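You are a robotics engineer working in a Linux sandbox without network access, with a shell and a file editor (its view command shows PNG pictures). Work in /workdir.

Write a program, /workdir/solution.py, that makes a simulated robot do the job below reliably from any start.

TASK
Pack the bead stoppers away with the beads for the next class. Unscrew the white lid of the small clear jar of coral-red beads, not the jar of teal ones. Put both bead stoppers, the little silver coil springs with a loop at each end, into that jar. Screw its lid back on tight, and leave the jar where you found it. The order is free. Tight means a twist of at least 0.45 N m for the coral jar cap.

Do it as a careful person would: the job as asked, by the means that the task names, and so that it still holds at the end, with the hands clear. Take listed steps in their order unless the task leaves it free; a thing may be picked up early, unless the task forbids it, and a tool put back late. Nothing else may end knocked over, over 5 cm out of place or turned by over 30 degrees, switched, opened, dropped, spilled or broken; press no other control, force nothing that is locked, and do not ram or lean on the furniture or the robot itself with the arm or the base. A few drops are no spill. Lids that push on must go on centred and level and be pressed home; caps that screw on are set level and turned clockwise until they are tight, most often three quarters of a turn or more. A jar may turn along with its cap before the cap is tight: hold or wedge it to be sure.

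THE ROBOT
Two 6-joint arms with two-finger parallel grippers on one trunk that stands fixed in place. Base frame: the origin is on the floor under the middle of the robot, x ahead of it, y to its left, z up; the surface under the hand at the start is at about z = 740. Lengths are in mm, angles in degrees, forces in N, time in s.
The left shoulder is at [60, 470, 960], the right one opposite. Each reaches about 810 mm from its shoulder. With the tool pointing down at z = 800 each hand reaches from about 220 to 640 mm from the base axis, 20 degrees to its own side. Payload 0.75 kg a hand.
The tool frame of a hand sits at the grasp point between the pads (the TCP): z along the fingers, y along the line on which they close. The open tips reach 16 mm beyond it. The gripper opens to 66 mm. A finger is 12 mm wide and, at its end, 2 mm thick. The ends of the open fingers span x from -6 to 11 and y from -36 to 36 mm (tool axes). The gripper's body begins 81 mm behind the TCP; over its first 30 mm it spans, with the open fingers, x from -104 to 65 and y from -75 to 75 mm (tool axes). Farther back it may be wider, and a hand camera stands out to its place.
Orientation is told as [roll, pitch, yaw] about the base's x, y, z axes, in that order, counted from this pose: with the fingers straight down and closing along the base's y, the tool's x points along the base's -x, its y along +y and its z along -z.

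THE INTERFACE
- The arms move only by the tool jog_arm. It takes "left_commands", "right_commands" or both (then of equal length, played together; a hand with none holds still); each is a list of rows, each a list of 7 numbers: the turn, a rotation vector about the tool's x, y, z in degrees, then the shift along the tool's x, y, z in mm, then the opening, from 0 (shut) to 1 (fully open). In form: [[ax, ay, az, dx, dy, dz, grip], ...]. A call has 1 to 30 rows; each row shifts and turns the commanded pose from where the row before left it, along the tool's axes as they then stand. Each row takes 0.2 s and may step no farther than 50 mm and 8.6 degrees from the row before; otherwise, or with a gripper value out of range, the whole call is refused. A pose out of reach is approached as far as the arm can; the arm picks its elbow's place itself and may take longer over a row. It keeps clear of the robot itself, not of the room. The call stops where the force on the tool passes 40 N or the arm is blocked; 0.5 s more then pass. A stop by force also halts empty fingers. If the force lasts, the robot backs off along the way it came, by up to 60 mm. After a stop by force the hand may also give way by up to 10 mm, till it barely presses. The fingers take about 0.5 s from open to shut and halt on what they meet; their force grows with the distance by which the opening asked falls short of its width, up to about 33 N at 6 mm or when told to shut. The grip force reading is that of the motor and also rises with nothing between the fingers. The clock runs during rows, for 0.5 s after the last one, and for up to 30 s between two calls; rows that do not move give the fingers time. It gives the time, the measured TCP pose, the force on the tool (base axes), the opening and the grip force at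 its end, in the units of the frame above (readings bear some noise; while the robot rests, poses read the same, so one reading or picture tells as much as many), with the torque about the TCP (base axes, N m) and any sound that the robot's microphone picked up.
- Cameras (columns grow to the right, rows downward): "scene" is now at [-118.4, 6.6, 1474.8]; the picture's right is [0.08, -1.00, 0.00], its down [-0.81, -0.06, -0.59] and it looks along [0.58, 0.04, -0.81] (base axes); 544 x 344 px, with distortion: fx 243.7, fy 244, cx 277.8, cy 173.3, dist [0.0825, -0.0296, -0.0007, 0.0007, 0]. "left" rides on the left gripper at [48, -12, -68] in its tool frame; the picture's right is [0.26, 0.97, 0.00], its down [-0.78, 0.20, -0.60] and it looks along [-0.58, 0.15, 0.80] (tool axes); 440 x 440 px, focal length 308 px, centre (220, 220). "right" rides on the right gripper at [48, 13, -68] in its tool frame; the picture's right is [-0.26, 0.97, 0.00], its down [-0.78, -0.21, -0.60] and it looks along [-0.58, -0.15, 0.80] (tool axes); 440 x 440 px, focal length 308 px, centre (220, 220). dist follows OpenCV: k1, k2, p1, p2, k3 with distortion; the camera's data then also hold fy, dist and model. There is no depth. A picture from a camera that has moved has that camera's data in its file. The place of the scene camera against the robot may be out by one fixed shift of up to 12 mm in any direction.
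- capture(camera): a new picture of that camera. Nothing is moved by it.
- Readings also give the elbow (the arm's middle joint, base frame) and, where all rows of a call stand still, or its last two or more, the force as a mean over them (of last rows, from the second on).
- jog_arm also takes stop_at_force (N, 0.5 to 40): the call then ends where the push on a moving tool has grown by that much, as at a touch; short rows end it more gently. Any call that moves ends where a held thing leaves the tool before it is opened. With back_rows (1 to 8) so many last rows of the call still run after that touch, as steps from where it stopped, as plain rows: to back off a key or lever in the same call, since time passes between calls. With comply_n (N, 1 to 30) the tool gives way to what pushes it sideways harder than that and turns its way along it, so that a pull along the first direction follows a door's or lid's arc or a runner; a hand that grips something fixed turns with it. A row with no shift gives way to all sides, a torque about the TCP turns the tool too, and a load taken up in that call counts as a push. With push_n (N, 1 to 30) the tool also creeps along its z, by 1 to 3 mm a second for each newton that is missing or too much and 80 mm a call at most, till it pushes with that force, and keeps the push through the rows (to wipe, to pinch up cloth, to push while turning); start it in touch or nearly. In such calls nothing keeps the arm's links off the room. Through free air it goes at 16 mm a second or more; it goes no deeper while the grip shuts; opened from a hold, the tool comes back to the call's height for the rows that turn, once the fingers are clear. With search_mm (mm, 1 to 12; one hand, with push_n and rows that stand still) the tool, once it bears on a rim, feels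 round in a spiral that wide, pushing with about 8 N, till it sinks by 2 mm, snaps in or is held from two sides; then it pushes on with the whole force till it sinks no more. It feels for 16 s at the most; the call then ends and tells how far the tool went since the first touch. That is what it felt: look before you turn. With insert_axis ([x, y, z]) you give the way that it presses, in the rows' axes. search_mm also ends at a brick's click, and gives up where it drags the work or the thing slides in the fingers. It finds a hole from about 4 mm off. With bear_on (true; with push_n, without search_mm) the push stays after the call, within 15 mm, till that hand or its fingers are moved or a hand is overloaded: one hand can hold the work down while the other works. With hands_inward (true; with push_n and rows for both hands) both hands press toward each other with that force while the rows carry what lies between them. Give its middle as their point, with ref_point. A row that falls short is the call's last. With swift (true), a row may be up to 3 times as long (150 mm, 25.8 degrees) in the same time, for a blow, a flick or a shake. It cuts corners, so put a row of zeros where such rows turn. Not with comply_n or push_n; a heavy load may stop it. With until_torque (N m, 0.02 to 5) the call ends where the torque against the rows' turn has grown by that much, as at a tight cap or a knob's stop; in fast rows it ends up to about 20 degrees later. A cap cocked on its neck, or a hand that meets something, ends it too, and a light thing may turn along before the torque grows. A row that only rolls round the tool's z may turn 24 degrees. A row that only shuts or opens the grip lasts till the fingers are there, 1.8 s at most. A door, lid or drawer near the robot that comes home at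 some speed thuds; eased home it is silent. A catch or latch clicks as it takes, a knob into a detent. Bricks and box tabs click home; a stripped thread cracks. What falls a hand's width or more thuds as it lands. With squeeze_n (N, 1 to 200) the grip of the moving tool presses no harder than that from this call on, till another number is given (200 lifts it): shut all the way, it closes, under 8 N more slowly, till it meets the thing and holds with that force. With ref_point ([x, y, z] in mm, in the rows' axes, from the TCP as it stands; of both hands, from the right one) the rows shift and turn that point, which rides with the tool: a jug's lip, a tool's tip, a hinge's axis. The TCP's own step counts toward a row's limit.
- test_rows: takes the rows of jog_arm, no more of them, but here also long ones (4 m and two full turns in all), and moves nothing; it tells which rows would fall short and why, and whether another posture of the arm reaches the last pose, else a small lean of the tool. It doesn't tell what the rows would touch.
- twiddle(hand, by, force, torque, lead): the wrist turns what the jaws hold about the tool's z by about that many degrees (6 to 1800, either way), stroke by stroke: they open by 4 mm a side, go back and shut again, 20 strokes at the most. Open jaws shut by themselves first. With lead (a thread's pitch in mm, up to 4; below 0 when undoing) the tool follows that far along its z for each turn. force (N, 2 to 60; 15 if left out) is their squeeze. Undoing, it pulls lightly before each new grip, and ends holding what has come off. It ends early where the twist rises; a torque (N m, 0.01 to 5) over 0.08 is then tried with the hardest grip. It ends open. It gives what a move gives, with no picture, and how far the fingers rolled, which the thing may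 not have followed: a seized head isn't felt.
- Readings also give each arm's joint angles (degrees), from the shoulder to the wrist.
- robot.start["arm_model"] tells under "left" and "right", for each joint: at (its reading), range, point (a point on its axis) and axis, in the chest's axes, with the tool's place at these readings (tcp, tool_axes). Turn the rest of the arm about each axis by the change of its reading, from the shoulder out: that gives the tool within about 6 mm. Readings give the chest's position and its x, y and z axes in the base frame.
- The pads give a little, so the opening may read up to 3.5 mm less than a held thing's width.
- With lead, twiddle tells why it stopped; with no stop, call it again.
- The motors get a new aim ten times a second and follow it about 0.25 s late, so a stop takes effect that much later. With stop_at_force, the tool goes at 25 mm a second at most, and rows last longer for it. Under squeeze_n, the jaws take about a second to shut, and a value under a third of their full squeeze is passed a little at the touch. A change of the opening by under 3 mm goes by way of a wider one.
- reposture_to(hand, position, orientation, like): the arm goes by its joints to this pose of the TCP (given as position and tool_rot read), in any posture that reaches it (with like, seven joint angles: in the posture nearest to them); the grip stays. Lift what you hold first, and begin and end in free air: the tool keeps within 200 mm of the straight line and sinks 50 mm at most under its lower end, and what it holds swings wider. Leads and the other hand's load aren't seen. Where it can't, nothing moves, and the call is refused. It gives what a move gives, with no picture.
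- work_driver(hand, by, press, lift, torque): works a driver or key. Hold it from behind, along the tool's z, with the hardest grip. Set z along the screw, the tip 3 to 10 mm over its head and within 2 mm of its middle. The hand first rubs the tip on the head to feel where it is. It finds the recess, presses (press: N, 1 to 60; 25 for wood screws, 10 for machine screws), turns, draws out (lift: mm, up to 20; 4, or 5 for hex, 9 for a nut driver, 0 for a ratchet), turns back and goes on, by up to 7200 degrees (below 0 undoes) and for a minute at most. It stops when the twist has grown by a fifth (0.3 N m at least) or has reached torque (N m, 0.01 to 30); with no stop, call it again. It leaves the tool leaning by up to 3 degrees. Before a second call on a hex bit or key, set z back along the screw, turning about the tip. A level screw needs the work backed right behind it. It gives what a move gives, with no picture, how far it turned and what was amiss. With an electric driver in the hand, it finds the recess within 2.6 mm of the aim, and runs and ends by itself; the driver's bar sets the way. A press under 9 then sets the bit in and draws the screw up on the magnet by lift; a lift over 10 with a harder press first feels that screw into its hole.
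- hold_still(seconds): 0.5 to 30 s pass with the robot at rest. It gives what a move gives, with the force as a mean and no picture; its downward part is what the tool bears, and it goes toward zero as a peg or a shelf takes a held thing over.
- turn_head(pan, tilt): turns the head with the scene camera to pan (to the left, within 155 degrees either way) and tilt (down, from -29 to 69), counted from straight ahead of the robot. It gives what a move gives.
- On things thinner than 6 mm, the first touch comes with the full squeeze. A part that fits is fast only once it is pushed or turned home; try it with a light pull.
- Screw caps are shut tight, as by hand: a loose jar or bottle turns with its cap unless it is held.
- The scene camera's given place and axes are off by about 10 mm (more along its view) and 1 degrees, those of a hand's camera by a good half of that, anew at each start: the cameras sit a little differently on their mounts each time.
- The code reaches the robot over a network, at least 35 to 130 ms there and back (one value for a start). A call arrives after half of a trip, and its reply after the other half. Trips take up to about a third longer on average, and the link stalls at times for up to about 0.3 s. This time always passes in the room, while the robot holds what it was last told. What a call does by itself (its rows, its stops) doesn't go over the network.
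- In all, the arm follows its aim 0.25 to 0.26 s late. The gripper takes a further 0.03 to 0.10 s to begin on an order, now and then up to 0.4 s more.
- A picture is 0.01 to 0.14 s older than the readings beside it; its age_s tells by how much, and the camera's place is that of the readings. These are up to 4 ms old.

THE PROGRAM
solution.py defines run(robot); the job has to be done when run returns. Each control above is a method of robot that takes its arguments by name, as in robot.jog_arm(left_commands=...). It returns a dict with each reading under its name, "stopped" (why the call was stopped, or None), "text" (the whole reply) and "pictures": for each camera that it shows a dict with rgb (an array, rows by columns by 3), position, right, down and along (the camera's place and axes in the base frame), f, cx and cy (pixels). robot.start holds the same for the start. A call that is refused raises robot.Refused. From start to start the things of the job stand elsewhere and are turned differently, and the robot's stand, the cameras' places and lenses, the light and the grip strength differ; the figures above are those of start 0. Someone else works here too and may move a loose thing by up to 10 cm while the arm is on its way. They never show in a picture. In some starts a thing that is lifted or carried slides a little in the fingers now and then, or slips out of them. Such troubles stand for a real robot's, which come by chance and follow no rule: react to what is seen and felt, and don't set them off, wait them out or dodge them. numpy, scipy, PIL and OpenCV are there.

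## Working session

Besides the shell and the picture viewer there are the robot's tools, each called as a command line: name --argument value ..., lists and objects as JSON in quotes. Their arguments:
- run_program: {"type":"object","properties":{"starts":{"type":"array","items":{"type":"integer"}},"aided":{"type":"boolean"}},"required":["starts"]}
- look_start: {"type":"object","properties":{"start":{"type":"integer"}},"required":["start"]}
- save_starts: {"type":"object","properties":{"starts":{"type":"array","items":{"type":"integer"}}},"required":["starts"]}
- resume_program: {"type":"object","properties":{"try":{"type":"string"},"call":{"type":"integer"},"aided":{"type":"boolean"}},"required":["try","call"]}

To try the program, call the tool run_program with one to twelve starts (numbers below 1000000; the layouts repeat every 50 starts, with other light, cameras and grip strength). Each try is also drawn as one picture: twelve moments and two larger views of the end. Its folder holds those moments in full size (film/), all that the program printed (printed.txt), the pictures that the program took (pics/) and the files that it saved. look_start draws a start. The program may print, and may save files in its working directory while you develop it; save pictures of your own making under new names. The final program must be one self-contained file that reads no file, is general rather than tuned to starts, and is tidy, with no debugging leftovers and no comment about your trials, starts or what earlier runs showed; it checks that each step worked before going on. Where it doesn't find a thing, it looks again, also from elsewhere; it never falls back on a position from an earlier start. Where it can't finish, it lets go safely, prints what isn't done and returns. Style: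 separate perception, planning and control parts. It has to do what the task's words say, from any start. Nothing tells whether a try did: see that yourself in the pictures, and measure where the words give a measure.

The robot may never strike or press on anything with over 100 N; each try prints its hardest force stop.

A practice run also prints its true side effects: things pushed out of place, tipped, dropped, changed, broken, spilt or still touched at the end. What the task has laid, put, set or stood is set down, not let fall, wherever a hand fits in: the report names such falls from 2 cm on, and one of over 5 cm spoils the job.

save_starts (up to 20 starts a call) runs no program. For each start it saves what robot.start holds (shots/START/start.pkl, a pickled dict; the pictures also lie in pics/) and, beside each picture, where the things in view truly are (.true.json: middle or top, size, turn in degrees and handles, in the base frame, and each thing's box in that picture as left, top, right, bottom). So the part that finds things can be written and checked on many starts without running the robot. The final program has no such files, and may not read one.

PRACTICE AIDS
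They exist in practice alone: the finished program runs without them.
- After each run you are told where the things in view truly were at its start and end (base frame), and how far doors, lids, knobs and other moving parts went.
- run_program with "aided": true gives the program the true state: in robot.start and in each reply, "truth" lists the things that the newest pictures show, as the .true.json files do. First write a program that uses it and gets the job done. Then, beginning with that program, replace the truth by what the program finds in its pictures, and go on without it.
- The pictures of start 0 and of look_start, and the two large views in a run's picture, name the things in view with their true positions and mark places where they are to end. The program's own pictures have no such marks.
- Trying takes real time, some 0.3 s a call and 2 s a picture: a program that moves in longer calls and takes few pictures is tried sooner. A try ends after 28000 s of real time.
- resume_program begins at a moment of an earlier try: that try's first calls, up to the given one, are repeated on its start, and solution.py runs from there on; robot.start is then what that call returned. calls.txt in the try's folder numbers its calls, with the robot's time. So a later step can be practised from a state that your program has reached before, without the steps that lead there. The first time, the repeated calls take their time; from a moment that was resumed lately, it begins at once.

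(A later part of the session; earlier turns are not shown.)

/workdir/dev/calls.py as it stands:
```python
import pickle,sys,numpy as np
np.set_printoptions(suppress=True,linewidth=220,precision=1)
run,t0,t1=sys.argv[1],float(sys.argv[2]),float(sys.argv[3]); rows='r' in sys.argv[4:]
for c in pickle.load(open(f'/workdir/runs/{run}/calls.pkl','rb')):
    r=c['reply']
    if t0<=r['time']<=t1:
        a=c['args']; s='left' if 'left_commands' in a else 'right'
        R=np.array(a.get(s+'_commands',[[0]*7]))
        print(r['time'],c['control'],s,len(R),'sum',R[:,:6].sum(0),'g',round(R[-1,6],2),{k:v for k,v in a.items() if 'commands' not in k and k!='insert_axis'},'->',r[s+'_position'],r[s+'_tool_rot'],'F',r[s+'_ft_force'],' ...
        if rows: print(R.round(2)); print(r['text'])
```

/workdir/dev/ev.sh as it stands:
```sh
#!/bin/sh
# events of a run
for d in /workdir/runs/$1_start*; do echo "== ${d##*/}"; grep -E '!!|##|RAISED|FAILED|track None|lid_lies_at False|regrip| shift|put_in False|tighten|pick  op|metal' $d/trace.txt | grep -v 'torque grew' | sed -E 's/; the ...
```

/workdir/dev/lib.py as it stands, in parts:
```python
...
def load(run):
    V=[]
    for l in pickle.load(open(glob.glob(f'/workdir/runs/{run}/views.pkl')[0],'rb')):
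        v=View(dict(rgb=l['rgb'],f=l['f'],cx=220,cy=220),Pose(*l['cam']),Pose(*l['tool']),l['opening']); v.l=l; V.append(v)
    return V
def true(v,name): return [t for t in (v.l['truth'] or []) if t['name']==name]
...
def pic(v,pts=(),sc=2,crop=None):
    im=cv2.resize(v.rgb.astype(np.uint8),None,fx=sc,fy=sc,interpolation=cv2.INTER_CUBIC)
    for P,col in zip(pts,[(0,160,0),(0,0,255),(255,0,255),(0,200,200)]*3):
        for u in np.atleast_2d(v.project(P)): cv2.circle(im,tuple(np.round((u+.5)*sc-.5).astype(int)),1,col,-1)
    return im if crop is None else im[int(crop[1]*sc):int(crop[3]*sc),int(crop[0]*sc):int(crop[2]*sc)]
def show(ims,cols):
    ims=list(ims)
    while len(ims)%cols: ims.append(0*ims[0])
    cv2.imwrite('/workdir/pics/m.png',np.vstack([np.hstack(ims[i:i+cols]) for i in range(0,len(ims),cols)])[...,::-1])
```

```bash
cd /workdir; dev/ev.sh 021 200; echo; sed -n '/hold_open/,$p' runs/021_start52/trace.txt | cut -c1-240
```

```text
== 021_start30
   ## right opening 59.5 -> 58.8 at 98.3 pos [352.8, -152.9, 883.2]
   track None None v19
139 pick  v19  ead jar[349, -150, 836]y-90t0 jar cap[482, -363, 909]y-156t1 stopper[321, 243, 745]y9t0
   ## left opening 52.0 -> 51.4 at 305.9 pos [333.6, -148.5, 841.1]
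306 tighten 0.66 v37  
   ## left opening 51.4 -> 52.0 at 308.9 pos [333.6, -148.5, 841.1]
metal 37 246 387
== 021_start38
42 shift  v6  
   ## left opening 52.7 -> 52.0 at 108.1 pos [429.1, -181.9, 837.1]
   ## right opening 57.4 -> 56.5 at 115.1 pos [529.6, -409.8, 916.6]
   l settle<2.5 n4 miss[ 1.  -1.5 11.9] q[56.4 50.3] FAILED
   ## sound 186.4 ['heard: thud']
231 put_in False v31  
   ## left opening 14.2 -> 7.8 at 237.7 pos [326.7, -42.8, 786.8]
   !! left 252.2 stopped in row 3 (left hand): the force on the tool passed its limit at 40 N (the readings F[-13.6, 25.7, -4.2] T[-0.26, -0.2, -0.02] q[62.1 55.5 34.4 -4.6 54.6  1.3]
   l settle<1.3 n6 miss[ 2.4 -4.7 34.1] q[69.8 42.9] FAILED
276 clasp RAISED the left hand doesn't get round the jar v33 ead jar[451, -207, 836]y-90t0 jar cap[534, -412, 908]y-151t1
   l settle<1.3 n6 miss[ 0.8 -2.7 18.2] q[70.1 44.8] FAILED
314 clasp RAISED the left hand doesn't get round the jar v34 ead jar[445, -208, 836]y-82t0 jar cap[533, -412, 907]y-151t1
   !! left 324.3 stopped in row 19 (left hand): the force on the tool passed its limit at 40 N (the reading F[9.1, -18.7, 3.4] T[0.4, 0.12, 0.05] q[62.6 56.6 37.  -4.6 52.8  1.8]
   !! left 334.3 stopped in row 4 (left hand): the force on the tool passed its limit at 40 N (the readings F[4.4, -8.2, 1.4] T[0.23, -0.01, 0.0] q[62.6 54.2 37.2 -4.5 52.7  2.1]
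   l settle<1.3 n6 miss[ 2.8 -4.3 36. ] q[68.9 44.5] FAILED
361 clasp RAISED the left hand doesn't get round the jar v35 ead jar[445, -208, 836]y-82t0 jar cap[533, -412, 907]y-150t1
metal 92 175
== 021_start39
   track None None v18
117 pick  v18  ead jar[350, -198, 836]y-91t0 jar cap[455, -420, 906]y-159t1 stopper[322, 159, 745]y103t0 stopper[410, 42, 745]y97t0
272 tighten 0.62 v35  
metal 5 62 135
== 021_start50
227 line_up_lid RAISED the left camera doesn't find the lid over the jar v34 ead jar[350, -152, 838]y-90t0 jar cap[350, -152, 881]y-126t1 stopper[348, -157, 835]y-67t23 stopper[353, -148, 839]y-53t51
metal 40 337 518
== 021_start51
   ## left opening 52.5 -> 51.8 at 98.6 pos [350.6, -191.1, 828.0]
   ## left opening 51.8 -> 52.5 at 102.7 pos [350.6, -191.2, 828.4]
294 tighten 0.60 v36  
metal 136 374 559
== 021_start52
   track None None v19
139 pick  v19  ead jar[399, -100, 836]y-89t0 jar cap[532, -312, 904]y-156t2 stopper[402, 183, 745]y-84t0
   ## right opening 59.5 -> 56.2 at 271.5 pos [397.8, -101.3, 908.5]
301 tighten 0.69 v37  
metal 4 73 164
== 021_start53
263 tighten 0.60 v33  
metal 5 168 227
== 021_start54
37 see_lid RAISED the left camera doesn't find the lid v7 ead jar[450, -150, 836]y-90t0 jar cap[450, -150, 869]y-90t0 stopper[474, 100, 745]y-90t0
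   ## left opening 53.3 -> 52.2 at 119.0 pos [443.1, -146.6, 832.2]
290 tighten 0.63 v43  
327 shift  v47  
metal 46 202 406
== 021_start55
   track None None v25
180 pick  v25  ead jar[350, -151, 836]y-90t0 jar cap[479, -361, 908]y-158t1
277 tighten 0.60 v37  
metal 14 138 323
== 021_start56
263 tighten 0.64 v34  
metal 126 349 525
== 021_start57
   ## left opening 14.3 -> 7.8 at 144.2 pos [347.3, -112.1, 905.2]
247 lid_lies_at False v34  
264 lid_lies_at False v35  
274 lid_lies_at False v38  
291 lid_lies_at False v39  
300 lid_lies_at False v42  
317 lid_lies_at False v43  
326 lid_lies_at False v46  
345 lid_lies_at False v47  
347 seat_lid RAISED the lid doesn't sit on the neck v47 ead jar[356, -107, 836]y-89t1 jar cap[357, -113, 883]y-128t1 stopper[366, -111, 843]y90t63 stopper[346, -111, 837]y-178t133
metal 55 288 483
== 021_start58
46 shift  v6  
   ## left opening 52.9 -> 51.9 at 111.0 pos [431.4, -177.2, 833.0]
   track None None v22
148 pick  v22  ead jar[435, -187, 836]y-87t0 jar cap[527, -418, 909]y-156t1 stopper[368, 5, 745]y-147t0 stopper[545, 171, 745]y-121t0
302 lid_lies_at False v38  
338 tighten 0.67 v40  
375 shift  v44  
metal 94 262 357

268 hold_open  op 52.0/59.5 v32  
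   ## right opening 59.5 -> 56.2 at 271.5 pos [397.8, -101.3, 908.5]
272 lid_in_hand lid[ 0.1 -0.1  8.3] ax[1.1 0.3] s0.96 op 52.0/56.2 v33  ead jar[400, -99, 836]y-89t0 jar cap[399, -98, 899]y-147t1 stopper[388, -109, 834]y-71t119 stopper[404, -101, 835]y121t20
   r settle<2 n1 miss[ 1.3 -0.3  0.2] q[31.2 76.4] 
273 lid_over_seat lid[407.5 -92.  891.3] ax[ 0.2 -0.1] s0.00 lid[408.4 -92.8 896.6] ax[-1.4 -1.1] s0.86 op 52.0/56.2 v34  ead jar[400, -99, 836]y-89t0 jar cap[401, -100, 886]y-147t2 stopper[388, -109, 834]y-71t119 stopper[404, -101, 835]y12
   r settle<0.9 n1 miss[ 0.4 -0.4 -0.3] q[32.8 74.9] 
275 lid_over_seat lid[407.5 -92.  891.3] ax[ 0.2 -0.1] s0.00 lid[408.  -92.6 890.7] ax[-0.   0.1] s0.84 op 52.0/56.2 v35  ead jar[400, -99, 836]y-89t0 jar cap[401, -100, 880]y-147t0 stopper[388, -109, 834]y-71t119 stopper[404, -101, 835]y12
275 line_up_lid [-0.5  0.7  0.6] op 52.0/56.2 v35  
278 lid_over_seat lid[407.3 -92.  883.7] ax[ 0.1 -0.1] s0.00 lid[407.7 -92.4 883.1] ax[ 0.1 -0.4] s0.82 op 52.0/56.2 v36  ead jar[400, -99, 836]y-89t0 jar cap[400, -99, 872]y-147t0 stopper[388, -109, 833]y-71t119 stopper[403, -101, 835]y121
278 lid_lies_at True op 52.0/56.2 v36  
278 lower_lid True op 52.0/56.2 v36  
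278 lid_in_hand lid[ 0.1 -0.1  8.3] ax[1.3 0.4] s0.97 op 52.0/56.2 v37  ead jar[400, -99, 836]y-89t0 jar cap[400, -99, 872]y-147t0 stopper[388, -109, 833]y-71t119 stopper[403, -101, 835]y121t19
278 seat_lid  op 52.0/56.2 v37  
   !! right 289.1 stopped in row 18 (right hand): the torque grew by the amount asked; the commanded pose is F[-1.2, -4.2, 1.5] T[-0.05, -0.02, -0.19] q[45.9 33.3 76.1  3.5 70.  91.5]
   twist -0.07 91.5
   twist 0.09 91.6
   twist 0.26 91.7
   twist 0.47 91.8
   twist 0.58 91.9
   twist 0.59 92.5
   twist 0.58 93.2
   twist 0.68 93.7
   twist 0.66 94.4
   twist 0.65 95.1
   twist 0.7 95.7
   twist 0.71 96.3
   twist 0.73 96.8
   twist 0.73 97.7
   twist 0.84 98.4
301 tighten 0.69 op 52.0/56.2 v37  
301 lid_over_seat lid[406.1 -92.7 880.8] ax[-0.7 -0.6] s0.00 lid[406.5 -93.  880.7] ax[-0.8 -0.8] s0.96 op 52.0/56.2 v38  ead jar[400, -99, 837]y-90t1 jar cap[399, -100, 870]y-48t1 stopper[387, -109, 834]y-73t119 stopper[403, -102, 836]y120
301 lid_lies_at True op 52.0/56.2 v38  
301 screw_on True op 52.0/56.2 v38  
310 see_lid lid[ 399.4 -103.6  870.4] ax[1.1 1.4] s0.92 op 65.8/66.3 v39  
314 put_home  op 65.8/66.3 v39  
314 close  op 65.8/66.3 v39  
314 do  op 65.8/66.3 v39  
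314 wind_down  op 65.8/66.3 v39  
```

```bash
cd /workdir && sed -n '/ pack /,$p' runs/021_start50/trace.txt | cut -c1-280; grep -E "hold_closed|lid_over_seat|grip_lid" runs/021_start50/trace.txt | head -3 | cut -c1-280; echo;  sed -n '/ pack /,$p' runs/021_start57/trace.txt | cut -c1-280;  grep -E "hold_closed|lid_over_seat|grip_lid" runs/021_start57/trace.txt | head -3 | cut -c1-280
```

```text
202 pack False op 66.0/59.4 v29  
   l settle<2.5 n0 miss[ 0.9 -1.1  0.5] q[39.  54.4] 
203 inspect  [ 342.9 -154.3  817.9] op 66.0/59.4 v30 drift[ 0.1 -1.6  0. ] ead jar[350, -152, 836]y-90t0 jar cap[477, -368, 911]y-160t1 stopper[348, -156, 834]y-67t22 stopper[353, -148, 838]y-53t50
   l settle<4.0 n2 miss[-2.4 -0.5 -1.1] q[ 44.3 103.6] 
   l settle<1.5 n1 miss[0.4 0.7 0.7] q[49.4 92.4] 
   l settle<1.3 n1 miss[-0.4 -0.4 -0.4] q[53.1 84.9] 
217 clasp  op 52.0/59.4 v30  
217 hold_open  op 52.0/59.4 v30  
220 lid_in_hand lid[ 0.9 -0.1  8.5] ax[0.4 0.3] s0.97 op 52.0/59.4 v31  ead jar[350, -152, 838]y-90t0 jar cap[352, -150, 904]y-126t2 stopper[348, -156, 835]y-67t23 stopper[353, -148, 839]y-53t50
   r settle<2 n1 miss[-0.2  0.1 -0.2] q[19.5 95.6] 
222 lid_over_seat lid[ 352.8 -147.9  890.7] ax[-0.2  0.2] s0.00 lid[ 353.9 -148.6  896.6] ax[-1.  -0.4] s0.78 op 52.0/59.4 v32  ead jar[350, -152, 838]y-90t0 jar cap[351, -153, 887]y-126t1 stopper[348, -156, 835]y-67t23 stopper[353, -148, 839]y-53t51
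   r settle<0.9 n2 miss[ 0.2 -0.3 -0.4] q[20.6 95.2] 
227 lid_over_seat lid[ 352.7 -147.9  890.7] ax[-0.2  0.2] s0.00 None op 52.0/59.4 v34  ead jar[350, -152, 838]y-90t0 jar cap[350, -152, 881]y-126t1 stopper[348, -157, 835]y-67t23 stopper[353, -148, 839]y-53t51
227 line_up_lid RAISED the left camera doesn't find the lid over the jar v34 ead jar[350, -152, 838]y-90t0 jar cap[350, -152, 881]y-126t1 stopper[348, -157, 835]y-67t23 stopper[353, -148, 839]y-53t51
   r settle<4 n1 miss[-1.4 -0.8 -0.5] q[  7.6 145. ] 
268 lay_down [ 239.2 -321.9  744.7] op 66.1/65.9 v35  
272 wind_down  op 66.1/65.9 v35  
57 hold_closed  op 52.2/66.1 v12  ead jar[350, -150, 837]y-90t0 jar cap[350, -150, 871]y-90t0
78 grip_lid lid[ 350.8 -155.9  873.1] ax[0.7 1.2] s1.00 op 52.2/59.4 v15  
90 lid_over_seat lid[ 353.2 -147.   893.7] ax[-0.   0.2] s0.00 lid[ 352.5 -147.8  896.4] ax[0.6 0.9] s0.84 op 52.1/59.4 v16  ead jar[350, -151, 838]y-90t1 jar cap[349, -152, 887]y-126t1

206 pack False op 65.3/59.1 v29  
   l settle<2.5 n0 miss[0.1 0.2 2.2] q[37.8 56.7] 
207 inspect  [ 347.9 -111.8  813.3] op 65.3/59.1 v30 drift[ 4.9 -6.   0. ] ead jar[355, -108, 836]y-89t0 jar cap[500, -302, 905]y-156t1 stopper[365, -112, 844]y89t63 stopper[345, -112, 838]y-180t135
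   l settle<4.0 n2 miss[0.6 0.  0.9] q[ 41.8 111.2] 
   l settle<1.5 n6 miss[ 0.3 -0.8 -0.2] q[ 46.8 100.4] 
   l settle<1.3 n3 miss[-0.3 -0.5 -0.2] q[49.9 93.9] 
231 clasp  op 52.2/59.1 v30  
231 hold_open  op 52.2/59.1 v30  
234 lid_in_hand lid[-0.3 -0.1  9.3] ax[ 1.1 -0.1] s1.00 op 52.2/59.1 v31  ead jar[356, -107, 836]y-89t0 jar cap[360, -117, 898]y-126t0 stopper[367, -111, 843]y90t63 stopper[347, -111, 837]y-176t134
   r settle<2 n2 miss[-1.3  1.  -1. ] q[25.1 87.2] 
237 lid_over_seat lid[ 351.6 -113.3  887.4] ax[0.1 0. ] s0.00 lid[ 350.5 -113.1  891.8] ax[-0.8 -0.3] s0.86 op 52.2/59.1 v32  ead jar[356, -107, 836]y-89t0 jar cap[357, -112, 885]y-126t1 stopper[366, -111, 843]y90t63 stopper[347, -111, 837]y-176t134
   r settle<0.9 n5 miss[-0.5 -0.7 -0.2] q[25.9 86.8] 
244 lid_over_seat lid[ 351.5 -113.3  887.4] ax[0.1 0. ] s0.00 lid[ 351.2 -113.7  887. ] ax[-0.1 -0.2] s0.84 op 52.2/59.1 v33  ead jar[356, -107, 836]y-89t0 jar cap[358, -112, 881]y-126t0 stopper[366, -111, 843]y90t63 stopper[346, -111, 837]y-176t134
244 line_up_lid [0.3 0.4 0.4] op 52.2/59.1 v33  
247 lid_over_seat lid[ 351.9 -112.9  879.8] ax[0.2 0. ] s0.00 lid[ 352.4 -112.1  884.5] ax[-0.5 -0.7] s0.80 op 52.2/59.1 v34  ead jar[356, -107, 836]y-89t0 jar cap[359, -111, 878]y-126t1 stopper[367, -110, 843]y90t63 stopper[347, -111, 836]y-176t134
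247 lid_lies_at False op 52.2/59.1 v34  
264 lid_over_seat lid[ 350.4 -113.7  880.2] ax[-0.5 -0. ] s0.00 lid[ 351.3 -113.4  884.3] ax[-0.5 -1.4] s0.82 op 52.2/59.1 v35  ead jar[355, -107, 836]y-90t1 jar cap[358, -112, 878]y-127t2 stopper[365, -110, 844]y88t64 stopper[346, -111, 837]y-177t135
264 lid_lies_at False op 52.2/59.1 v35  
264 lower_lid False op 52.2/59.1 v35  
266 lid_over_seat lid[ 350.3 -113.8  887.8] ax[-0.1  0.1] s0.00 lid[ 349.4 -117.5  888.4] ax[-0.5 -0.7] s0.82 op 52.2/59.1 v36  ead jar[355, -107, 836]y-89t1 jar cap[356, -116, 882]y-126t1 stopper[365, -111, 844]y89t63 stopper[345, -111, 837]y-177t134
   r settle<0.9 n4 miss[ 0.2  0.2 -0.2] q[25.8 87. ] 
272 lid_over_seat lid[ 350.6 -113.6  887.8] ax[-0.1  0.1] s0.00 lid[ 350.3 -113.4  887.3] ax[-0.1  0.2] s0.82 op 52.2/59.1 v37  ead jar[355, -107, 836]y-89t1 jar cap[357, -112, 881]y-126t0 stopper[365, -110, 844]y89t63 stopper[346, -111, 837]y-177t134
272 line_up_lid [ 0.3 -0.1  0.5] op 52.2/59.1 v37  
274 lid_over_seat lid[ 351.8 -112.4  880. ] ax[0.3 0.3] s0.00 lid[ 351.2 -112.2  884.3] ax[-0.5 -0.4] s0.81 op 52.2/59.1 v38  ead jar[356, -107, 836]y-89t1 jar cap[358, -111, 878]y-126t1 stopper[366, -110, 844]y90t63 stopper[346, -111, 837]y-177t134
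274 lid_lies_at False op 52.2/59.1 v38  
291 lid_over_seat lid[ 351.5 -112.7  880.2] ax[-0.5  0.1] s0.00 lid[ 350.3 -112.9  884. ] ax[-0.9 -1.3] s0.78 op 52.2/59.1 v39  ead jar[356, -107, 836]y-89t1 jar cap[357, -112, 878]y-127t2 stopper[366, -110, 844]y88t64 stopper[347, -111, 837]y-177t134
291 lid_lies_at False op 52.2/59.1 v39  
291 lower_lid False op 52.2/59.1 v39  
294 lid_over_seat lid[ 351.6 -112.8  887.9] ax[-0.2  0.2] s0.00 lid[ 349.7 -113.4  889. ] ax[-0.5 -1.2] s0.84 op 52.2/59.1 v40  ead jar[356, -107, 837]y-89t1 jar cap[356, -112, 883]y-127t1 stopper[366, -110, 844]y89t64 stopper[347, -111, 837]y-177t134
   r settle<0.9 n2 miss[-0.5  0.1  0. ] q[26.  86.5] 
298 lid_over_seat lid[ 351.5 -112.9  887.9] ax[-0.2  0.2] s0.00 lid[ 350.9 -112.6  888.2] ax[0.1 0.3] s0.86 op 52.2/59.1 v41  ead jar[356, -107, 837]y-89t1 jar cap[358, -112, 882]y-126t0 stopper[366, -110, 844]y89t64 stopper[347, -111, 837]y-178t134
298 line_up_lid [ 0.7 -0.3 -0.2] op 52.2/59.1 v41  
300 lid_over_seat lid[ 353.1 -112.3  880.1] ax[0.4 0.4] s0.00 lid[ 352.9 -111.7  884.3] ax[-0.3 -0.3] s0.79 op 52.2/59.1 v42  ead jar[357, -106, 837]y-89t2 jar cap[359, -110, 878]y-126t1 stopper[367, -109, 844]y90t64 stopper[347, -110, 837]y-178t133
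300 lid_lies_at False op 52.2/59.1 v42  
317 lid_over_seat lid[ 351.9 -112.8  880.2] ax[-0.5  0.1] s0.00 lid[ 354.3 -115.6  885.1] ax[-3.1  2.5] s0.79 op 52.2/59.1 v43  ead jar[356, -107, 837]y-89t2 jar cap[359, -111, 878]y-127t1 stopper[367, -110, 844]y88t64 stopper[347, -111, 837]y-178t134
317 lid_lies_at False op 52.2/59.1 v43  
317 lower_lid False op 52.2/59.1 v43  
319 lid_over_seat lid[ 352.  -112.9  887.8] ax[-0.2  0.2] s0.00 lid[ 353.4 -111.2  893. ] ax[-0.  -0.8] s0.82 op 52.2/59.1 v44  ead jar[356, -107, 837]y-89t2 jar cap[360, -110, 887]y-127t1 stopper[367, -110, 844]y89t64 stopper[347, -111, 837]y-178t133
   r settle<0.9 n3 miss[ 0.1 -0.4 -0.1] q[25.6 87.2] 
324 lid_over_seat lid[ 352.  -112.9  887.8] ax[-0.1  0.2] s0.00 lid[ 352.  -113.   887.5] ax[-0.8  0.4] s0.86 op 52.2/59.1 v45  ead jar[356, -107, 837]y-89t2 jar cap[359, -112, 882]y-127t1 stopper[366, -110, 844]y89t64 stopper[347, -111, 837]y-178t133
324 line_up_lid [-0.1  0.1  0.4] op 52.2/59.1 v45  
326 lid_over_seat lid[ 353.  -112.3  880.5] ax[0.2 0.4] s0.00 lid[ 352.9 -112.2  884.7] ax[-1.1 -0.2] s0.78 op 52.2/59.1 v46  ead jar[357, -106, 837]y-89t2 jar cap[359, -111, 878]y-127t1 stopper[367, -109, 844]y89t64 stopper[347, -110, 837]y-179t133
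326 lid_lies_at False op 52.2/59.1 v46  
345 lid_over_seat lid[ 351.3 -112.9  879.9] ax[-0.3  0. ] s0.00 lid[ 351.9 -112.9  884.4] ax[-1.  -0.9] s0.83 op 52.2/59.1 v47  ead jar[356, -107, 836]y-89t1 jar cap[359, -112, 878]y-128t2 stopper[366, -110, 843]y89t63 stopper[346, -111, 837]y-177t133
345 lid_lies_at False op 52.2/59.1 v47  
345 lower_lid False op 52.2/59.1 v47  
347 seat_lid RAISED the lid doesn't sit on the neck v47 ead jar[356, -107, 836]y-89t1 jar cap[357, -113, 883]y-128t1 stopper[366, -111, 843]y90t63 stopper[346, -111, 837]y-178t133
   r settle<4 n1 miss[ 0.2 -3.7  0.3] q[ 15.9 130. ] 
385 lay_down [ 267.7 -236.2  744.7] op 65.9/66.0 v48  
388 wind_down  op 65.9/66.0 v48  
58 hold_closed  op 52.3/66.2 v11  ead jar[354, -106, 837]y-92t0 jar cap[354, -106, 870]y-92t0
80 grip_lid lid[ 353.1 -103.2  869.8] ax[0.8 1.2] s0.98 op 52.3/59.1 v14  
92 lid_over_seat lid[ 347.2 -107.2  889.7] ax[0.2 0.5] s0.00 lid[ 347.1 -108.2  889.9] ax[0.7 1.5] s0.90 op 51.8/59.1 v15  ead jar[354, -108, 837]y-89t0 jar cap[354, -107, 884]y-126t2
```

```bash
cd /workdir && head -42 runs/021_start57/trace.txt | cut -c1-220; echo; sed -n '1,200p' runs/021_start38/trace.txt | sed -n '/ shift /,$p' | grep -v "track\|note" | cut -c1-230 | head -90
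```

```text
    reposture left 0.0 -> 0.8 moved [-0.   0.   0.1  0.  -0.  -0. ]
    reposture right 0.8 -> 1.7 moved [-0.   0.1  0.2  0.  -0.1 -0. ]
2 note st[345.  180.  744.7] h180 s0.19 st[408.  208.  744.7] h300 s0.11 op 66.1/66.2 v0  
10 find lid[ 344.8 -105.3  866.3] ax[-0.  0.] s0.94 op 66.1/66.2 v1  
   l settle<4 n2 miss[-0.5  0.3  1.3] q[ 41.9 116.7] 
   l settle<8 n0 miss[-1.6  2.1 -3.4] q[ 41.9 116.7] 
20 see_lid lid[ 344.4 -102.9  873.2] ax[ 1.3 -1. ] s0.97 op 66.1/66.2 v3  
20 go_beside lid[ 343.7 -102.4  875.4] ax[ 0. -0.] s0.97 op 66.1/66.2 v3  
   l settle<3 n1 miss[ 0.5 -0.1 -2.1] q[36.  60.6] 
32 see_lid lid[ 344.2 -105.5  871.9] ax[ 1.1 -0.9] s0.97 op 66.1/66.2 v5  
35 see_lid lid[ 345.2 -106.7  873.3] ax[-0.3  0.2] s0.98 op 66.1/66.2 v6  
38 mark_mouth  op 66.1/66.2 v6  
   l settle<4 n1 miss[ 0.5 -1.1 -0.6] q[ 39.5 117.6] 
   l settle<8 n0 miss[-1.8  4.3  1.8] q[ 39.5 117.6] 
45 see_lid lid[ 346.6 -107.6  875.5] ax[-0.  0.] s0.99 op 66.1/66.2 v8  
45 go_beside lid[ 346.6 -107.6  875.5] ax[-0.  0.] s0.99 op 66.1/66.2 v8  
   l settle<2.0 n5 miss[-0.3 -0.4 -1.1] q[ 46.4 102.4] 
54 see_lid lid[ 346.7 -107.7  875.7] ax[-0.  -0.1] s0.97 op 66.1/66.2 v9  
   l settle<1.5 n2 miss[ 0.5 -0.8  0.7] q[49.1 95.8] 
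57 see_lid lid[ 346.4 -107.9  875.7] ax[ 0. -0.] s0.96 op 66.1/66.2 v10  
   l settle<1.3 n0 miss[ 0.8 -0.5  0.7] q[49.1 95.8] 
58 clasp  op 52.3/66.2 v10  
58 see_lid lid[ 347.  -107.2  876.3] ax[0.  0.3] s0.98 op 52.3/66.2 v11  
58 hold_closed  op 52.3/66.2 v11  ead jar[354, -106, 837]y-92t0 jar cap[354, -106, 870]y-92t0
63 see_lid lid[ 357.6 -103.   868.5] ax[-3.5  0.6] s0.93 op 52.3/66.2 v12  
   r settle<2.0 n1 miss[-0.7 -1.  -1.4] q[25.6 85. ] 
68 see_lid lid[ 353.4 -103.5  869.7] ax[1.  0.8] s0.93 op 52.3/66.2 v13  
   r settle<1.2 n3 miss[0.5 0.2 0.8] q[26.6 83.7] 
74 see_lid lid[ 353.1 -103.2  869.8] ax[0.8 1.2] s0.98 op 52.3/66.2 v14  
   r settle<1.2 n3 miss[-0.7  0.3  0.2] q[28.  85.2] 
80 grip_lid lid[ 353.1 -103.2  869.8] ax[0.8 1.2] s0.98 op 52.3/59.1 v14  
80 take_hold  op 52.3/59.1 v14  
92 lid_over_seat lid[ 347.2 -107.2  889.7] ax[0.2 0.5] s0.00 lid[ 347.1 -108.2  889.9] ax[0.7 1.5] s0.90 op 51.8/59.1 v15  ead jar[354, -108, 837]y-89t0 jar cap[354, -107, 884]y-126t2
92 unscrew  op 51.8/59.1 v15  
102 open  op 66.0/59.1 v15  
   l settle<2.5 n0 miss[-0.3 -0.2  0.6] q[35.7 60.7] 
   l settle<2.5 n0 miss[0.2 0.4 0. ] q[37.9 56.9] 
109 inspect  [ 348.  -112.4  813.3] op 66.0/59.1 v17 drift[ 5.  -6.6  0. ] ead jar[354, -108, 836]y-89t0 jar cap[500, -301, 907]y-156t1
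109 metal 55.31 op 66.0/59.1 v17  
112 note st[400.  223.  744.7] h285 s0.19 st[339.  194.  744.7] h180 s0.18 op 66.0/59.1 v18  
   l settle<4.0 n1 miss[ 1.9 -2.   1.5] q[ 25.3 103.8] 
   track st[401.9 223.  750. ] h291 s0.28 [ 4.4  0.5 67.5] v19

42 shift  op 66.1/58.5 v6  
   l settle<3 n0 miss[-0.4 -0.2 -1. ] q[47.1 50.6] 
56 see_lid lid[ 432.  -191.4  872.5] ax[-1.5 -0.4] s0.99 op 66.1/65.9 v8  
58 see_lid lid[ 433.7 -190.1  871.8] ax[ 0.1 -0.2] s0.93 op 66.1/65.9 v9  
62 mark_mouth  op 66.1/65.9 v9  
   l settle<4 n2 miss[-0.2  2.  -1.8] q[51.  87.5] 
   l settle<8 n0 miss[-3.6  6.1  0. ] q[51.  87.5] 
69 see_lid lid[ 432.3 -189.6  872.1] ax[ 0.1 -0. ] s1.00 op 66.1/65.9 v11  
69 go_beside lid[ 432.3 -189.6  872.2] ax[ 0. -0.] s1.00 op 66.1/65.9 v11  
   l settle<2.0 n1 miss[-0.9  1.4 -0.6] q[60.3 68.1] 
72 see_lid lid[ 433.9 -189.7  872.7] ax[ 0.  -0.1] s0.98 op 66.1/65.9 v12  
   l settle<1.5 n2 miss[ 0.6 -0.8 -0.1] q[66.2 56.1] 
75 see_lid lid[ 434.3 -189.3  872.7] ax[-0.1 -0. ] s0.94 op 66.1/65.9 v13  
   l settle<1.3 n0 miss[ 0.1 -1.2 -0. ] q[66.2 56.1] 
77 clasp  op 52.8/65.9 v13  
77 see_lid lid[ 434.4 -189.4  872.9] ax[0.2 0.1] s0.93 op 52.8/65.9 v14  
77 hold_closed  op 52.8/65.9 v14  ead jar[438, -187, 836]y-90t0 jar cap[438, -187, 869]y-90t0
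80 see_lid lid[ 436.3 -181.4  868.3] ax[ 0. -0.] s0.93 op 52.7/65.9 v15  
   r settle<2.0 n3 miss[-0.7 -0.4  0.8] q[25.1 85.3] 
88 see_lid lid[ 435.4 -182.4  869. ] ax[1.8 0.8] s0.96 op 52.7/65.9 v16  
   r settle<1.2 n3 miss[ 0.5 -0.1 -0.5] q[26.7 83.9] 
95 see_lid lid[ 435.9 -182.3  868.8] ax[1.9 0.6] s0.96 op 52.7/65.9 v17  
   r settle<1.2 n1 miss[-0.   0.9  0.1] q[27.9 85.5] 
98 grip_lid lid[ 435.9 -182.3  868.8] ax[1.9 0.6] s0.96 op 52.7/57.4 v17  
98 take_hold  op 52.7/57.4 v17  
   ## left opening 52.7 -> 52.0 at 108.1 pos [429.1, -181.9, 837.1]
110 lid_over_seat lid[ 433.8 -189.1  885.8] ax[0.5 0.2] s0.00 lid[ 432.3 -188.2  887.1] ax[1.1 0.7] s0.84 op 52.0/57.4 v18  ead jar[436, -185, 836]y-84t1 jar cap[436, -186, 884]y-125t1
110 unscrew  op 52.0/57.4 v18  
   ## right opening 57.4 -> 56.5 at 115.1 pos [529.6, -409.8, 916.6]
121 open  op 65.8/56.4 v18  
   l settle<2.5 n1 miss[-0.4  0.5 -0.6] q[46.9 50.9] 
126 inspect  [ 425.9 -189.1  818.4] op 65.8/56.4 v19 drift[-2.1  1.7  0. ] ead jar[436, -185, 836]y-84t0 jar cap[532, -412, 908]y-151t1
126 metal 92.85 op 65.8/56.4 v19  
   l settle<4.0 n1 miss[ 1.8 -0.9  2.1] q[49.8 58.9] 
   l settle<2.0 n4 miss[-0.3 -0.3 -1.1] q[52.7 59. ] 
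   l settle<1.5 n2 miss[-0.4  0.5 -0.8] q[53.8 58.7] 
   l settle<1.4 n1 miss[ 0.4 -0.2 -0.6] q[54.2 58.5] 
156 pinch mid[ 2.4 -0.  10.7] op 8.0/56.4 v23  
160 pick mid[ 2.4 -0.  10.7] op 7.7/56.4 v23  ead jar[436, -185, 836]y-84t0 jar cap[533, -412, 908]y-151t1 stopper[431, 85, 745]y102t0 stopper[486, 41, 901]y-133t11
160 fetch mid[ 2.4 -0.  10.7] op 7.7/56.4 v23  
   l settle<2.5 n3 miss[ 0.3 -0.1 -1.7] q[46.5 51.9] 
169 inspect  [ 425.6 -188.7  818.4] op 7.7/56.4 v24 drift[-2.4  2.1  0. ] ead jar[436, -185, 836]y-84t0 jar cap[533, -412, 908]y-151t1 stopper[392, -122, 902]y-56t36
   l settle<2.0 n3 miss[0.2 0.4 1.9] q[55.4 50.1] 
   l settle<2.5 n4 miss[ 1.  -1.5 11.9] q[56.4 50.3] FAILED
   ## sound 186.4 ['heard: thud']
188 put_in True op 65.4/56.4 v24  
   l settle<2.5 n2 miss[0.9 0.8 2. ] q[45.6 53. ] 
   l settle<2.5 n0 miss[-1.5  0.6  1.1] q[55.7 33.7] 
195 inspect  [ 440.5 -210.8  818.4] op 65.4/56.4 v26 drift[ 12.6 -19.9   0. ] ead jar[451, -207, 836]y-90t0 jar cap[533, -412, 908]y-151t1
195 metal 175.24 op 65.4/56.4 v26  
   l settle<4.0 n1 miss[-0.7 -0.5 -0.2] q[45.  67.5] 
   l settle<2.0 n1 miss[ 1.2 -0.4  0.8] q[47.6 68.2] 
   l settle<1.5 n1 miss[-0.4 -1.  -0.8] q[48.9 68.5] 
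   l settle<1.4 n1 miss[-0.3 -0.7  0.5] q[49.1 68.4] 
218 pinch mid[ 2.8  0.  11.3] op 14.3/56.4 v30  
223 pick mid[ 2.8  0.  11.3] op 14.2/56.4 v30  ead jar[451, -207, 836]y-90t0 jar cap[533, -412, 908]y-151t1 stopper[431, 84, 903]y102t2
223 fetch mid[ 2.8  0.  11.3] op 14.2/56.4 v30  
   l settle<2.5 n4 miss[0.7 0.7 1. ] q[55.2 34.9] 
231 inspect  [ 441.3 -210.8  818.4] op 14.2/56.4 v31 drift[ 13.3 -20.    0. ] ead jar[451, -207, 836]y-90t0 jar cap[533, -412, 908]y-151t1 stopper[402, -142, 908]y124t36
231 put_in False op 14.2/56.4 v31  
   ## left opening 14.2 -> 7.8 at 237.7 pos [326.7, -42.8, 786.8]
   l settle<4 n1 miss[-0.1 -2.2  2.6] q[53.5 57.3] 
249 lay_down [326.  -39.2 744.7] op 66.0/56.4 v32  
249 pack True op 66.0/56.4 v32  
   !! left 252.2 stopped in row 3 (left hand): the force on the tool passed its limit at 40 N (the readings F[-13.6, 25.7, -4.2] T[-0.26, -0.2, -0.02] q[62.1 55.5 34.4 -4.6 54.6  1.3]
   l settle<2.5 n1 miss[ 0.3  0.5 -0. ] q[55.5 34.4] 
252 inspect  [ 440.8 -210.5  818.4] op 66.0/56.4 v33 drift[ 12.8 -19.7   0. ] ead jar[451, -207, 836]y-90t0 jar cap[534, -412, 908]y-151t1
   l settle<4.0 n3 miss[-0.2  0.3 -1.4] q[57. 74.] 
   l settle<1.5 n1 miss[ 0.3 -1.1 -0.3] q[65.6 56.4] 
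   l settle<1.3 n6 miss[ 2.4 -4.7 34.1] q[69.8 42.9] FAILED
276 clasp RAISED the left hand doesn't get round the jar v33 ead jar[451, -207, 836]y-90t0 jar cap[534, -412, 908]y-151t1
   l settle<2.5 n3 miss[-0.2 -0.7 -0.6] q[55.6 34.3] 
284 inspect  [ 435.3 -211.1  818.4] op 66.0/56.2 v34 drift[  7.3 -20.3   0. ] ead jar[445, -208, 836]y-82t0 jar cap[534, -412, 908]y-151t1
   l settle<4.0 n4 miss[ 0.4 -1.2  1.9] q[56.7 74.4] 
   l settle<1.5 n6 miss[ 1.2  0.1 -2.6] q[65.3 57.6] 
   l settle<1.3 n6 miss[ 0.8 -2.7 18.2] q[70.1 44.8] FAILED
314 clasp RAISED the left hand doesn't get round the jar v34 ead jar[445, -208, 836]y-82t0 jar cap[533, -412, 907]y-151t1
   !! left 324.3 stopped in row 19 (left hand): the force on the tool passed its limit at 40 N (the reading F[9.1, -18.7, 3.4] T[0.4, 0.12, 0.05] q[62.6 56.6 37.  -4.6 52.8  1.8]
   !! left 334.3 stopped in row 4 (left hand): the force on the tool passed its limit at 40 N (the readings F[4.4, -8.2, 1.4] T[0.23, -0.01, 0.0] q[62.6 54.2 37.2 -4.5 52.7  2.1]
   l settle<2.5 n6 miss[-0.4 -1.2 -0.6] q[54.2 37.2] 
334 inspect  [ 435.2 -211.4  818.4] op 66.0/56.2 v35 drift[  7.2 -20.6   0. ] ead jar[445, -208, 836]y-82t0 jar cap[533, -412, 907]y-151t1
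   l settle<4.0 n2 miss[ 0.6 -0.1  1. ] q[56.6 74.6] 
   l settle<1.5 n4 miss[ 0.5 -0.3  1.2] q[64.9 57.8] 
   l settle<1.3 n6 miss[ 2.8 -4.3 36. ] q[68.9 44.5] FAILED
361 clasp RAISED the left hand doesn't get round the jar v35 ead jar[445, -208, 836]y-82t0 jar cap[533, -412, 907]y-150t1
   r settle<4 n1 miss[-0.9 -0.9  1.2] q[ 14.6 132.1] 
392 lay_down [ 339.7 -340.2  744.7] op 66.0/65.7 v36  
396 wind_down  op 66.0/65.7 v36  
```

```bash
cd /workdir/dev && python3 - <<'E'
from lib import *
A=load('021_start50'); B=load('021_start57')
show([pic(v,sc=1) for v in (A[12],A[32],A[33],B[11],B[32],B[34])],3)
E
```

```text
(no output)
```

View /workdir/pics/m.png

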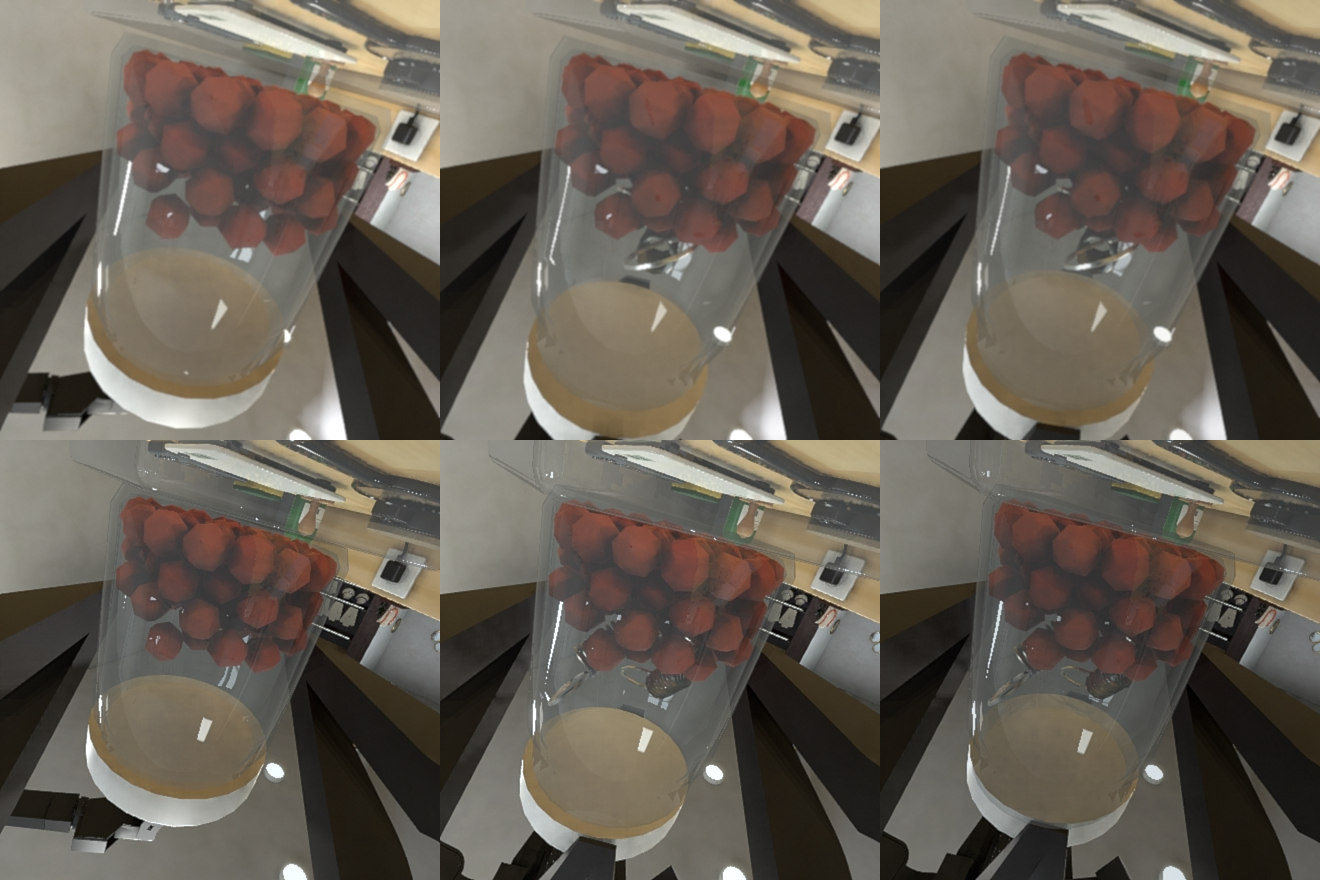

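```bash
cd /workdir/dev && python3 calls.py 021_start38 168 190 | cut -c1-260; python3 - <<'E'
from lib import *
for v in load('021_start57')[:10]: print(v.l['time'],v.tool.p,[ (t['centre'],t['yaw']) for t in true(v,'coral bead jar')])
E
python3 calls.py 021_start57 18 45 | cut -c1-260
```

```text
168.8 jog_arm left 4 sum [ 0.1 -0.2 -0.2 -0.6 -0.2 -2. ] g 0.0 {} -> [382.2, -118.8, 917.5] [4.5, -35.4, -63.5] F [-11.2, 23.1, -3.3] op 7.7 q [62.5 46.5  0.  51.9 -5.5 46.3  2.9]  []
171.4 jog_arm left 9 sum [  2.1 -26.4  -2.7 -62.5   5.7  59.5] g 0.0 {} -> [423.7, -181.0, 902.8] [0.3, -60.4, -60.9] F [-2.5, 5.9, -3.8] op 7.7 q [60.9 56.1  0.  48.8 -1.2 14.8  1.1]  []
172.8 jog_arm left 4 sum [ 0.  -1.4 -0.2 -1.7  0.5 -1.6] g 0.0 {} -> [424.5, -184.2, 924.7] [-0.5, -63.7, -60.2] F [1.0, -2.2, 3.5] op 7.7 q [60.9 54.5  0.  49.6 -0.4 12.3  0.6]  []
174.6 jog_arm left 6 sum [-0.1  1.   0.3  9.3  0.4  2.3] g 0.0 {} -> [425.0, -181.2, 901.5] [0.4, -61.3, -61.1] F [-7.8, 13.0, -3.3] op 7.7 q [60.8 56.1  0.  49.5 -0.4 13.1  0.2]  []
175.9 jog_arm left 4 sum [-0.  -0.6 -0.4 -2.9 -0.2 -1.6] g 0.0 {} -> [425.1, -181.4, 908.6] [-0.3, -62.3, -60.2] F [9.2, -16.3, 0.7] op 7.7 q [60.8 55.4  0.  50.  -1.3 12.3  1.6]  []
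177.9 jog_arm left 7 sum [ 0.   0.3  0.1 17.3  0.2  8.7] g 0.0 {} -> [426.4, -182.4, 901.1] [0.1, -63.3, -60.8] F [-4.3, 6.0, 1.2] op 7.7 q [60.7 56.2  0.  50.5  0.1 10.  -0.2]  []
179.7 jog_arm left 6 sum [-0.2  0.8  0.9  6.4  1.   1.5] g 0.0 {} -> [426.4, -183.2, 900.7] [2.1, -63.0, -62.5] F [0.1, 2.6, 3.6] op 7.7 q [60.9 56.5  0.  49.9 -3.8 10.6  2.9]  []
181.5 jog_arm left 6 sum [ 0.3  0.6 -0.6  7.6 -1.2  1.1] g 0.0 {} -> [426.2, -183.8, 900.6] [1.5, -63.1, -62.1] F [-4.8, 9.0, 5.6] op 7.8 q [60.8 56.7  0.  49.6 -1.5 10.7  0.8]  []
183.3 jog_arm left 6 sum [ 0.1  0.6 -0.4  6.8 -0.7  0.5] g 0.0 {} -> [425.9, -183.3, 900.6] [0.7, -63.3, -61.5] F [12.7, -22.9, 8.9] op 7.8 q [60.7 56.5  0.  50.1 -0.2 10.1 -0.2]  []
184.5 jog_arm left 2 sum [0. 0. 0. 0. 0. 0.] g 0.3 {} -> [426.0, -180.7, 893.5] [-0.1, -62.3, -60.3] F [0.9, -2.8, 6.5] op 19.7 q [60.7 56.6  0.  50.6 -1.6 10.6  1.7]  []
186.4 jog_arm left 7 sum [ -0.2   0.4   0.4 -22.2   1.7 -13.7] g 0.3 {} -> [426.2, -177.6, 904.4] [1.0, -60.2, -61.0] F [-1.8, 4.4, 2.4] op 19.7 q [60.7 55.5  0.  49.4 -2.9 15.   2.6]  []
187.6 jog_arm left 2 sum [0. 0. 0. 0. 0. 0.] g 1.0 {} -> [424.3, -178.7, 904.2] [0.7, -60.1, -61.2] F [5.9, -9.1, 2.8] op 65.4 q [60.8 55.5  0.  49.4 -1.5 15.   1.2]  []
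190.0 jog_arm left 9 sum [ -0.8  24.9   3.   31.7 -13.1 -58.6] g 1.0 {} -> [378.1, -117.9, 918.0] [4.0, -35.5, -64.2] F [2.2, -4.4, 2.8] op 65.4 q [62.5 45.6  0.  53.4 -4.2 45.4  1.5]  []
1.7 [ 264.3  120.3 1116.9] [([350.0, -100.0, 836.0], -90.0)]
10.4 [298.4 -37.2 975. ] [([350.0, -100.0, 836.0], -90.0)]
20.3 [305.  -25.7 844.3] [([350.0, -102.0, 836.0], -92.0)]
20.3 [305.  -25.7 844.3] [([350.0, -102.0, 836.0], -92.0)]
29.3 [309.6 -58.5 943.2] [([349.0, -102.0, 836.0], -90.0)]
32.5 [310.6 -40.  928.8] [([349.0, -102.0, 836.0], -90.0)]
34.6 [329.  -74.3 922.3] [([349.0, -102.0, 836.0], -90.0)]
44.9 [304.9 -24.2 851.4] [([353.0, -107.0, 836.0], -93.0)]
44.9 [304.9 -24.2 851.4] [([353.0, -107.0, 836.0], -93.0)]
53.5 [331.6 -78.3 842.3] [([353.0, -107.0, 836.0], -93.0)]
18.9 jog_arm left 6 sum [ 0.1  0.3  0.1 28.7 -0.3 40.4] g 1.0 {} -> [304.8, -23.4, 838.1] [2.0, -83.5, -65.6] F [0.0, 2.9, -2.4] op 66.1 q [ 63.6  42.4   0.  116.9   0.1 -62.7  -0.3]  []
20.3 jog_arm left 4 sum [-0.  -0.6 -0.  -4.7  0.1  1.3] g 1.0 {} -> [305.0, -25.7, 844.3] [4.5, -84.3, -68.3] F [0.3, 0.1, 0.4] op 66.1 q [ 63.7  41.9   0.  116.7  -0.1 -62.9  -0.4]  []
22.3 jog_arm left 5 sum [  0.2  -0.1   0.1 -27.5  -0.2 -42.5] g 1.0 {} -> [286.7, 9.3, 877.2] [4.6, -84.7, -68.4] F [-0.3, 2.1, -1.4] op 66.1 q [ 63.8  33.2   0.  127.2   0.  -65.1  -0.5]  []
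27.9 jog_arm left 25 sum [ -0.1  66.4  -0.9 -28.   -9.6   6.5] g 1.0 {} -> [309.4, -57.9, 941.3] [0.3, -17.9, -63.9] F [4.4, -11.3, 3.1] op 66.1 q [64.9 36.   0.  60.9 -0.7 65.2  1.2]  []
29.3 jog_arm left 4 sum [-0.1 -0.2 -0.1 -0.8 -0.4 -2.5] g 1.0 {} -> [309.6, -58.5, 943.2] [0.3, -18.1, -63.9] F [-0.6, -1.4, -1.5] op 66.1 q [65.  36.   0.  60.6 -0.7 65.4  1.3]  []
32.5 jog_arm left 12 sum [  0.6 -25.8   0.   21.7   9.1   2.1] g 1.0 {} -> [310.6, -40.0, 928.8] [0.0, -44.2, -64.0] F [2.0, 0.2, -4.2] op 66.1 q [63.8 21.7  0.  97.1  0.3 17.1 -0.4]  []
34.6 jog_arm left 5 sum [ -0.2   0.2  -0.2 -25.3   1.3  31.7] g 1.0 {} -> [329.0, -74.3, 922.3] [-0.2, -43.7, -63.4] F [-7.7, 13.4, -3.7] op 66.1 q [63.7 29.   0.  86.1  0.  21.3  0.2]  []
37.7 jog_arm left 11 sum [ -0.3  26.5   0.   15.   -9.8 -32.4] g 1.0 {} -> [309.5, -58.1, 943.6] [0.4, -17.2, -63.6] F [-6.3, 14.4, -6.9] op 66.1 q [65.  36.6  0.  59.3 -0.8 66.9  1.6]  []
43.3 jog_arm left 25 sum [  0.9 -65.6  -0.   36.9  11.2 -18.3] g 1.0 {} -> [291.0, 3.4, 885.5] [-5.6, -83.3, -58.0] F [0.1, 1.0, 0.2] op 66.1 q [ 63.7  31.2   0.  126.1   0.1 -60.6   0.6]  []
44.9 jog_arm left 5 sum [ 0.1  0.5  0.2 29.1  0.3 33.9] g 1.0 {} -> [304.9, -24.2, 851.4] [-0.9, -82.6, -63.1] F [1.3, -0.7, -2.3] op 66.1 q [ 63.4  39.4   0.  117.7  -0.7 -59.6   0.4]  []
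```

```bash
cd /workdir && grep -E " (17[0-9]|18[0-9])\.[0-9] s" runs/021_start38/calls.txt; cat > dev/t_peek.py <<'E'
def run(robot):
    for cam in ('left', 'right'):
        r = robot.capture(camera=cam)
        print(cam, r[cam + '_position'], r[cam + '_tool_rot'], r[cam + '_opening'], [(t['name'], t['centre'], t['yaw'], t['tilt']) for t in r['truth'] if 'stopper' in t['name'] or 'coral' in t['name']])
E
cp dev/t_peek.py solution.py
```

```text
101 171.4 s jog_arm
102 172.8 s jog_arm
103 174.6 s jog_arm
104 175.9 s jog_arm
105 177.9 s jog_arm
106 179.7 s jog_arm
107 181.5 s jog_arm
108 183.3 s jog_arm
109 184.5 s jog_arm
110 186.4 s jog_arm
111 187.6 s jog_arm
```

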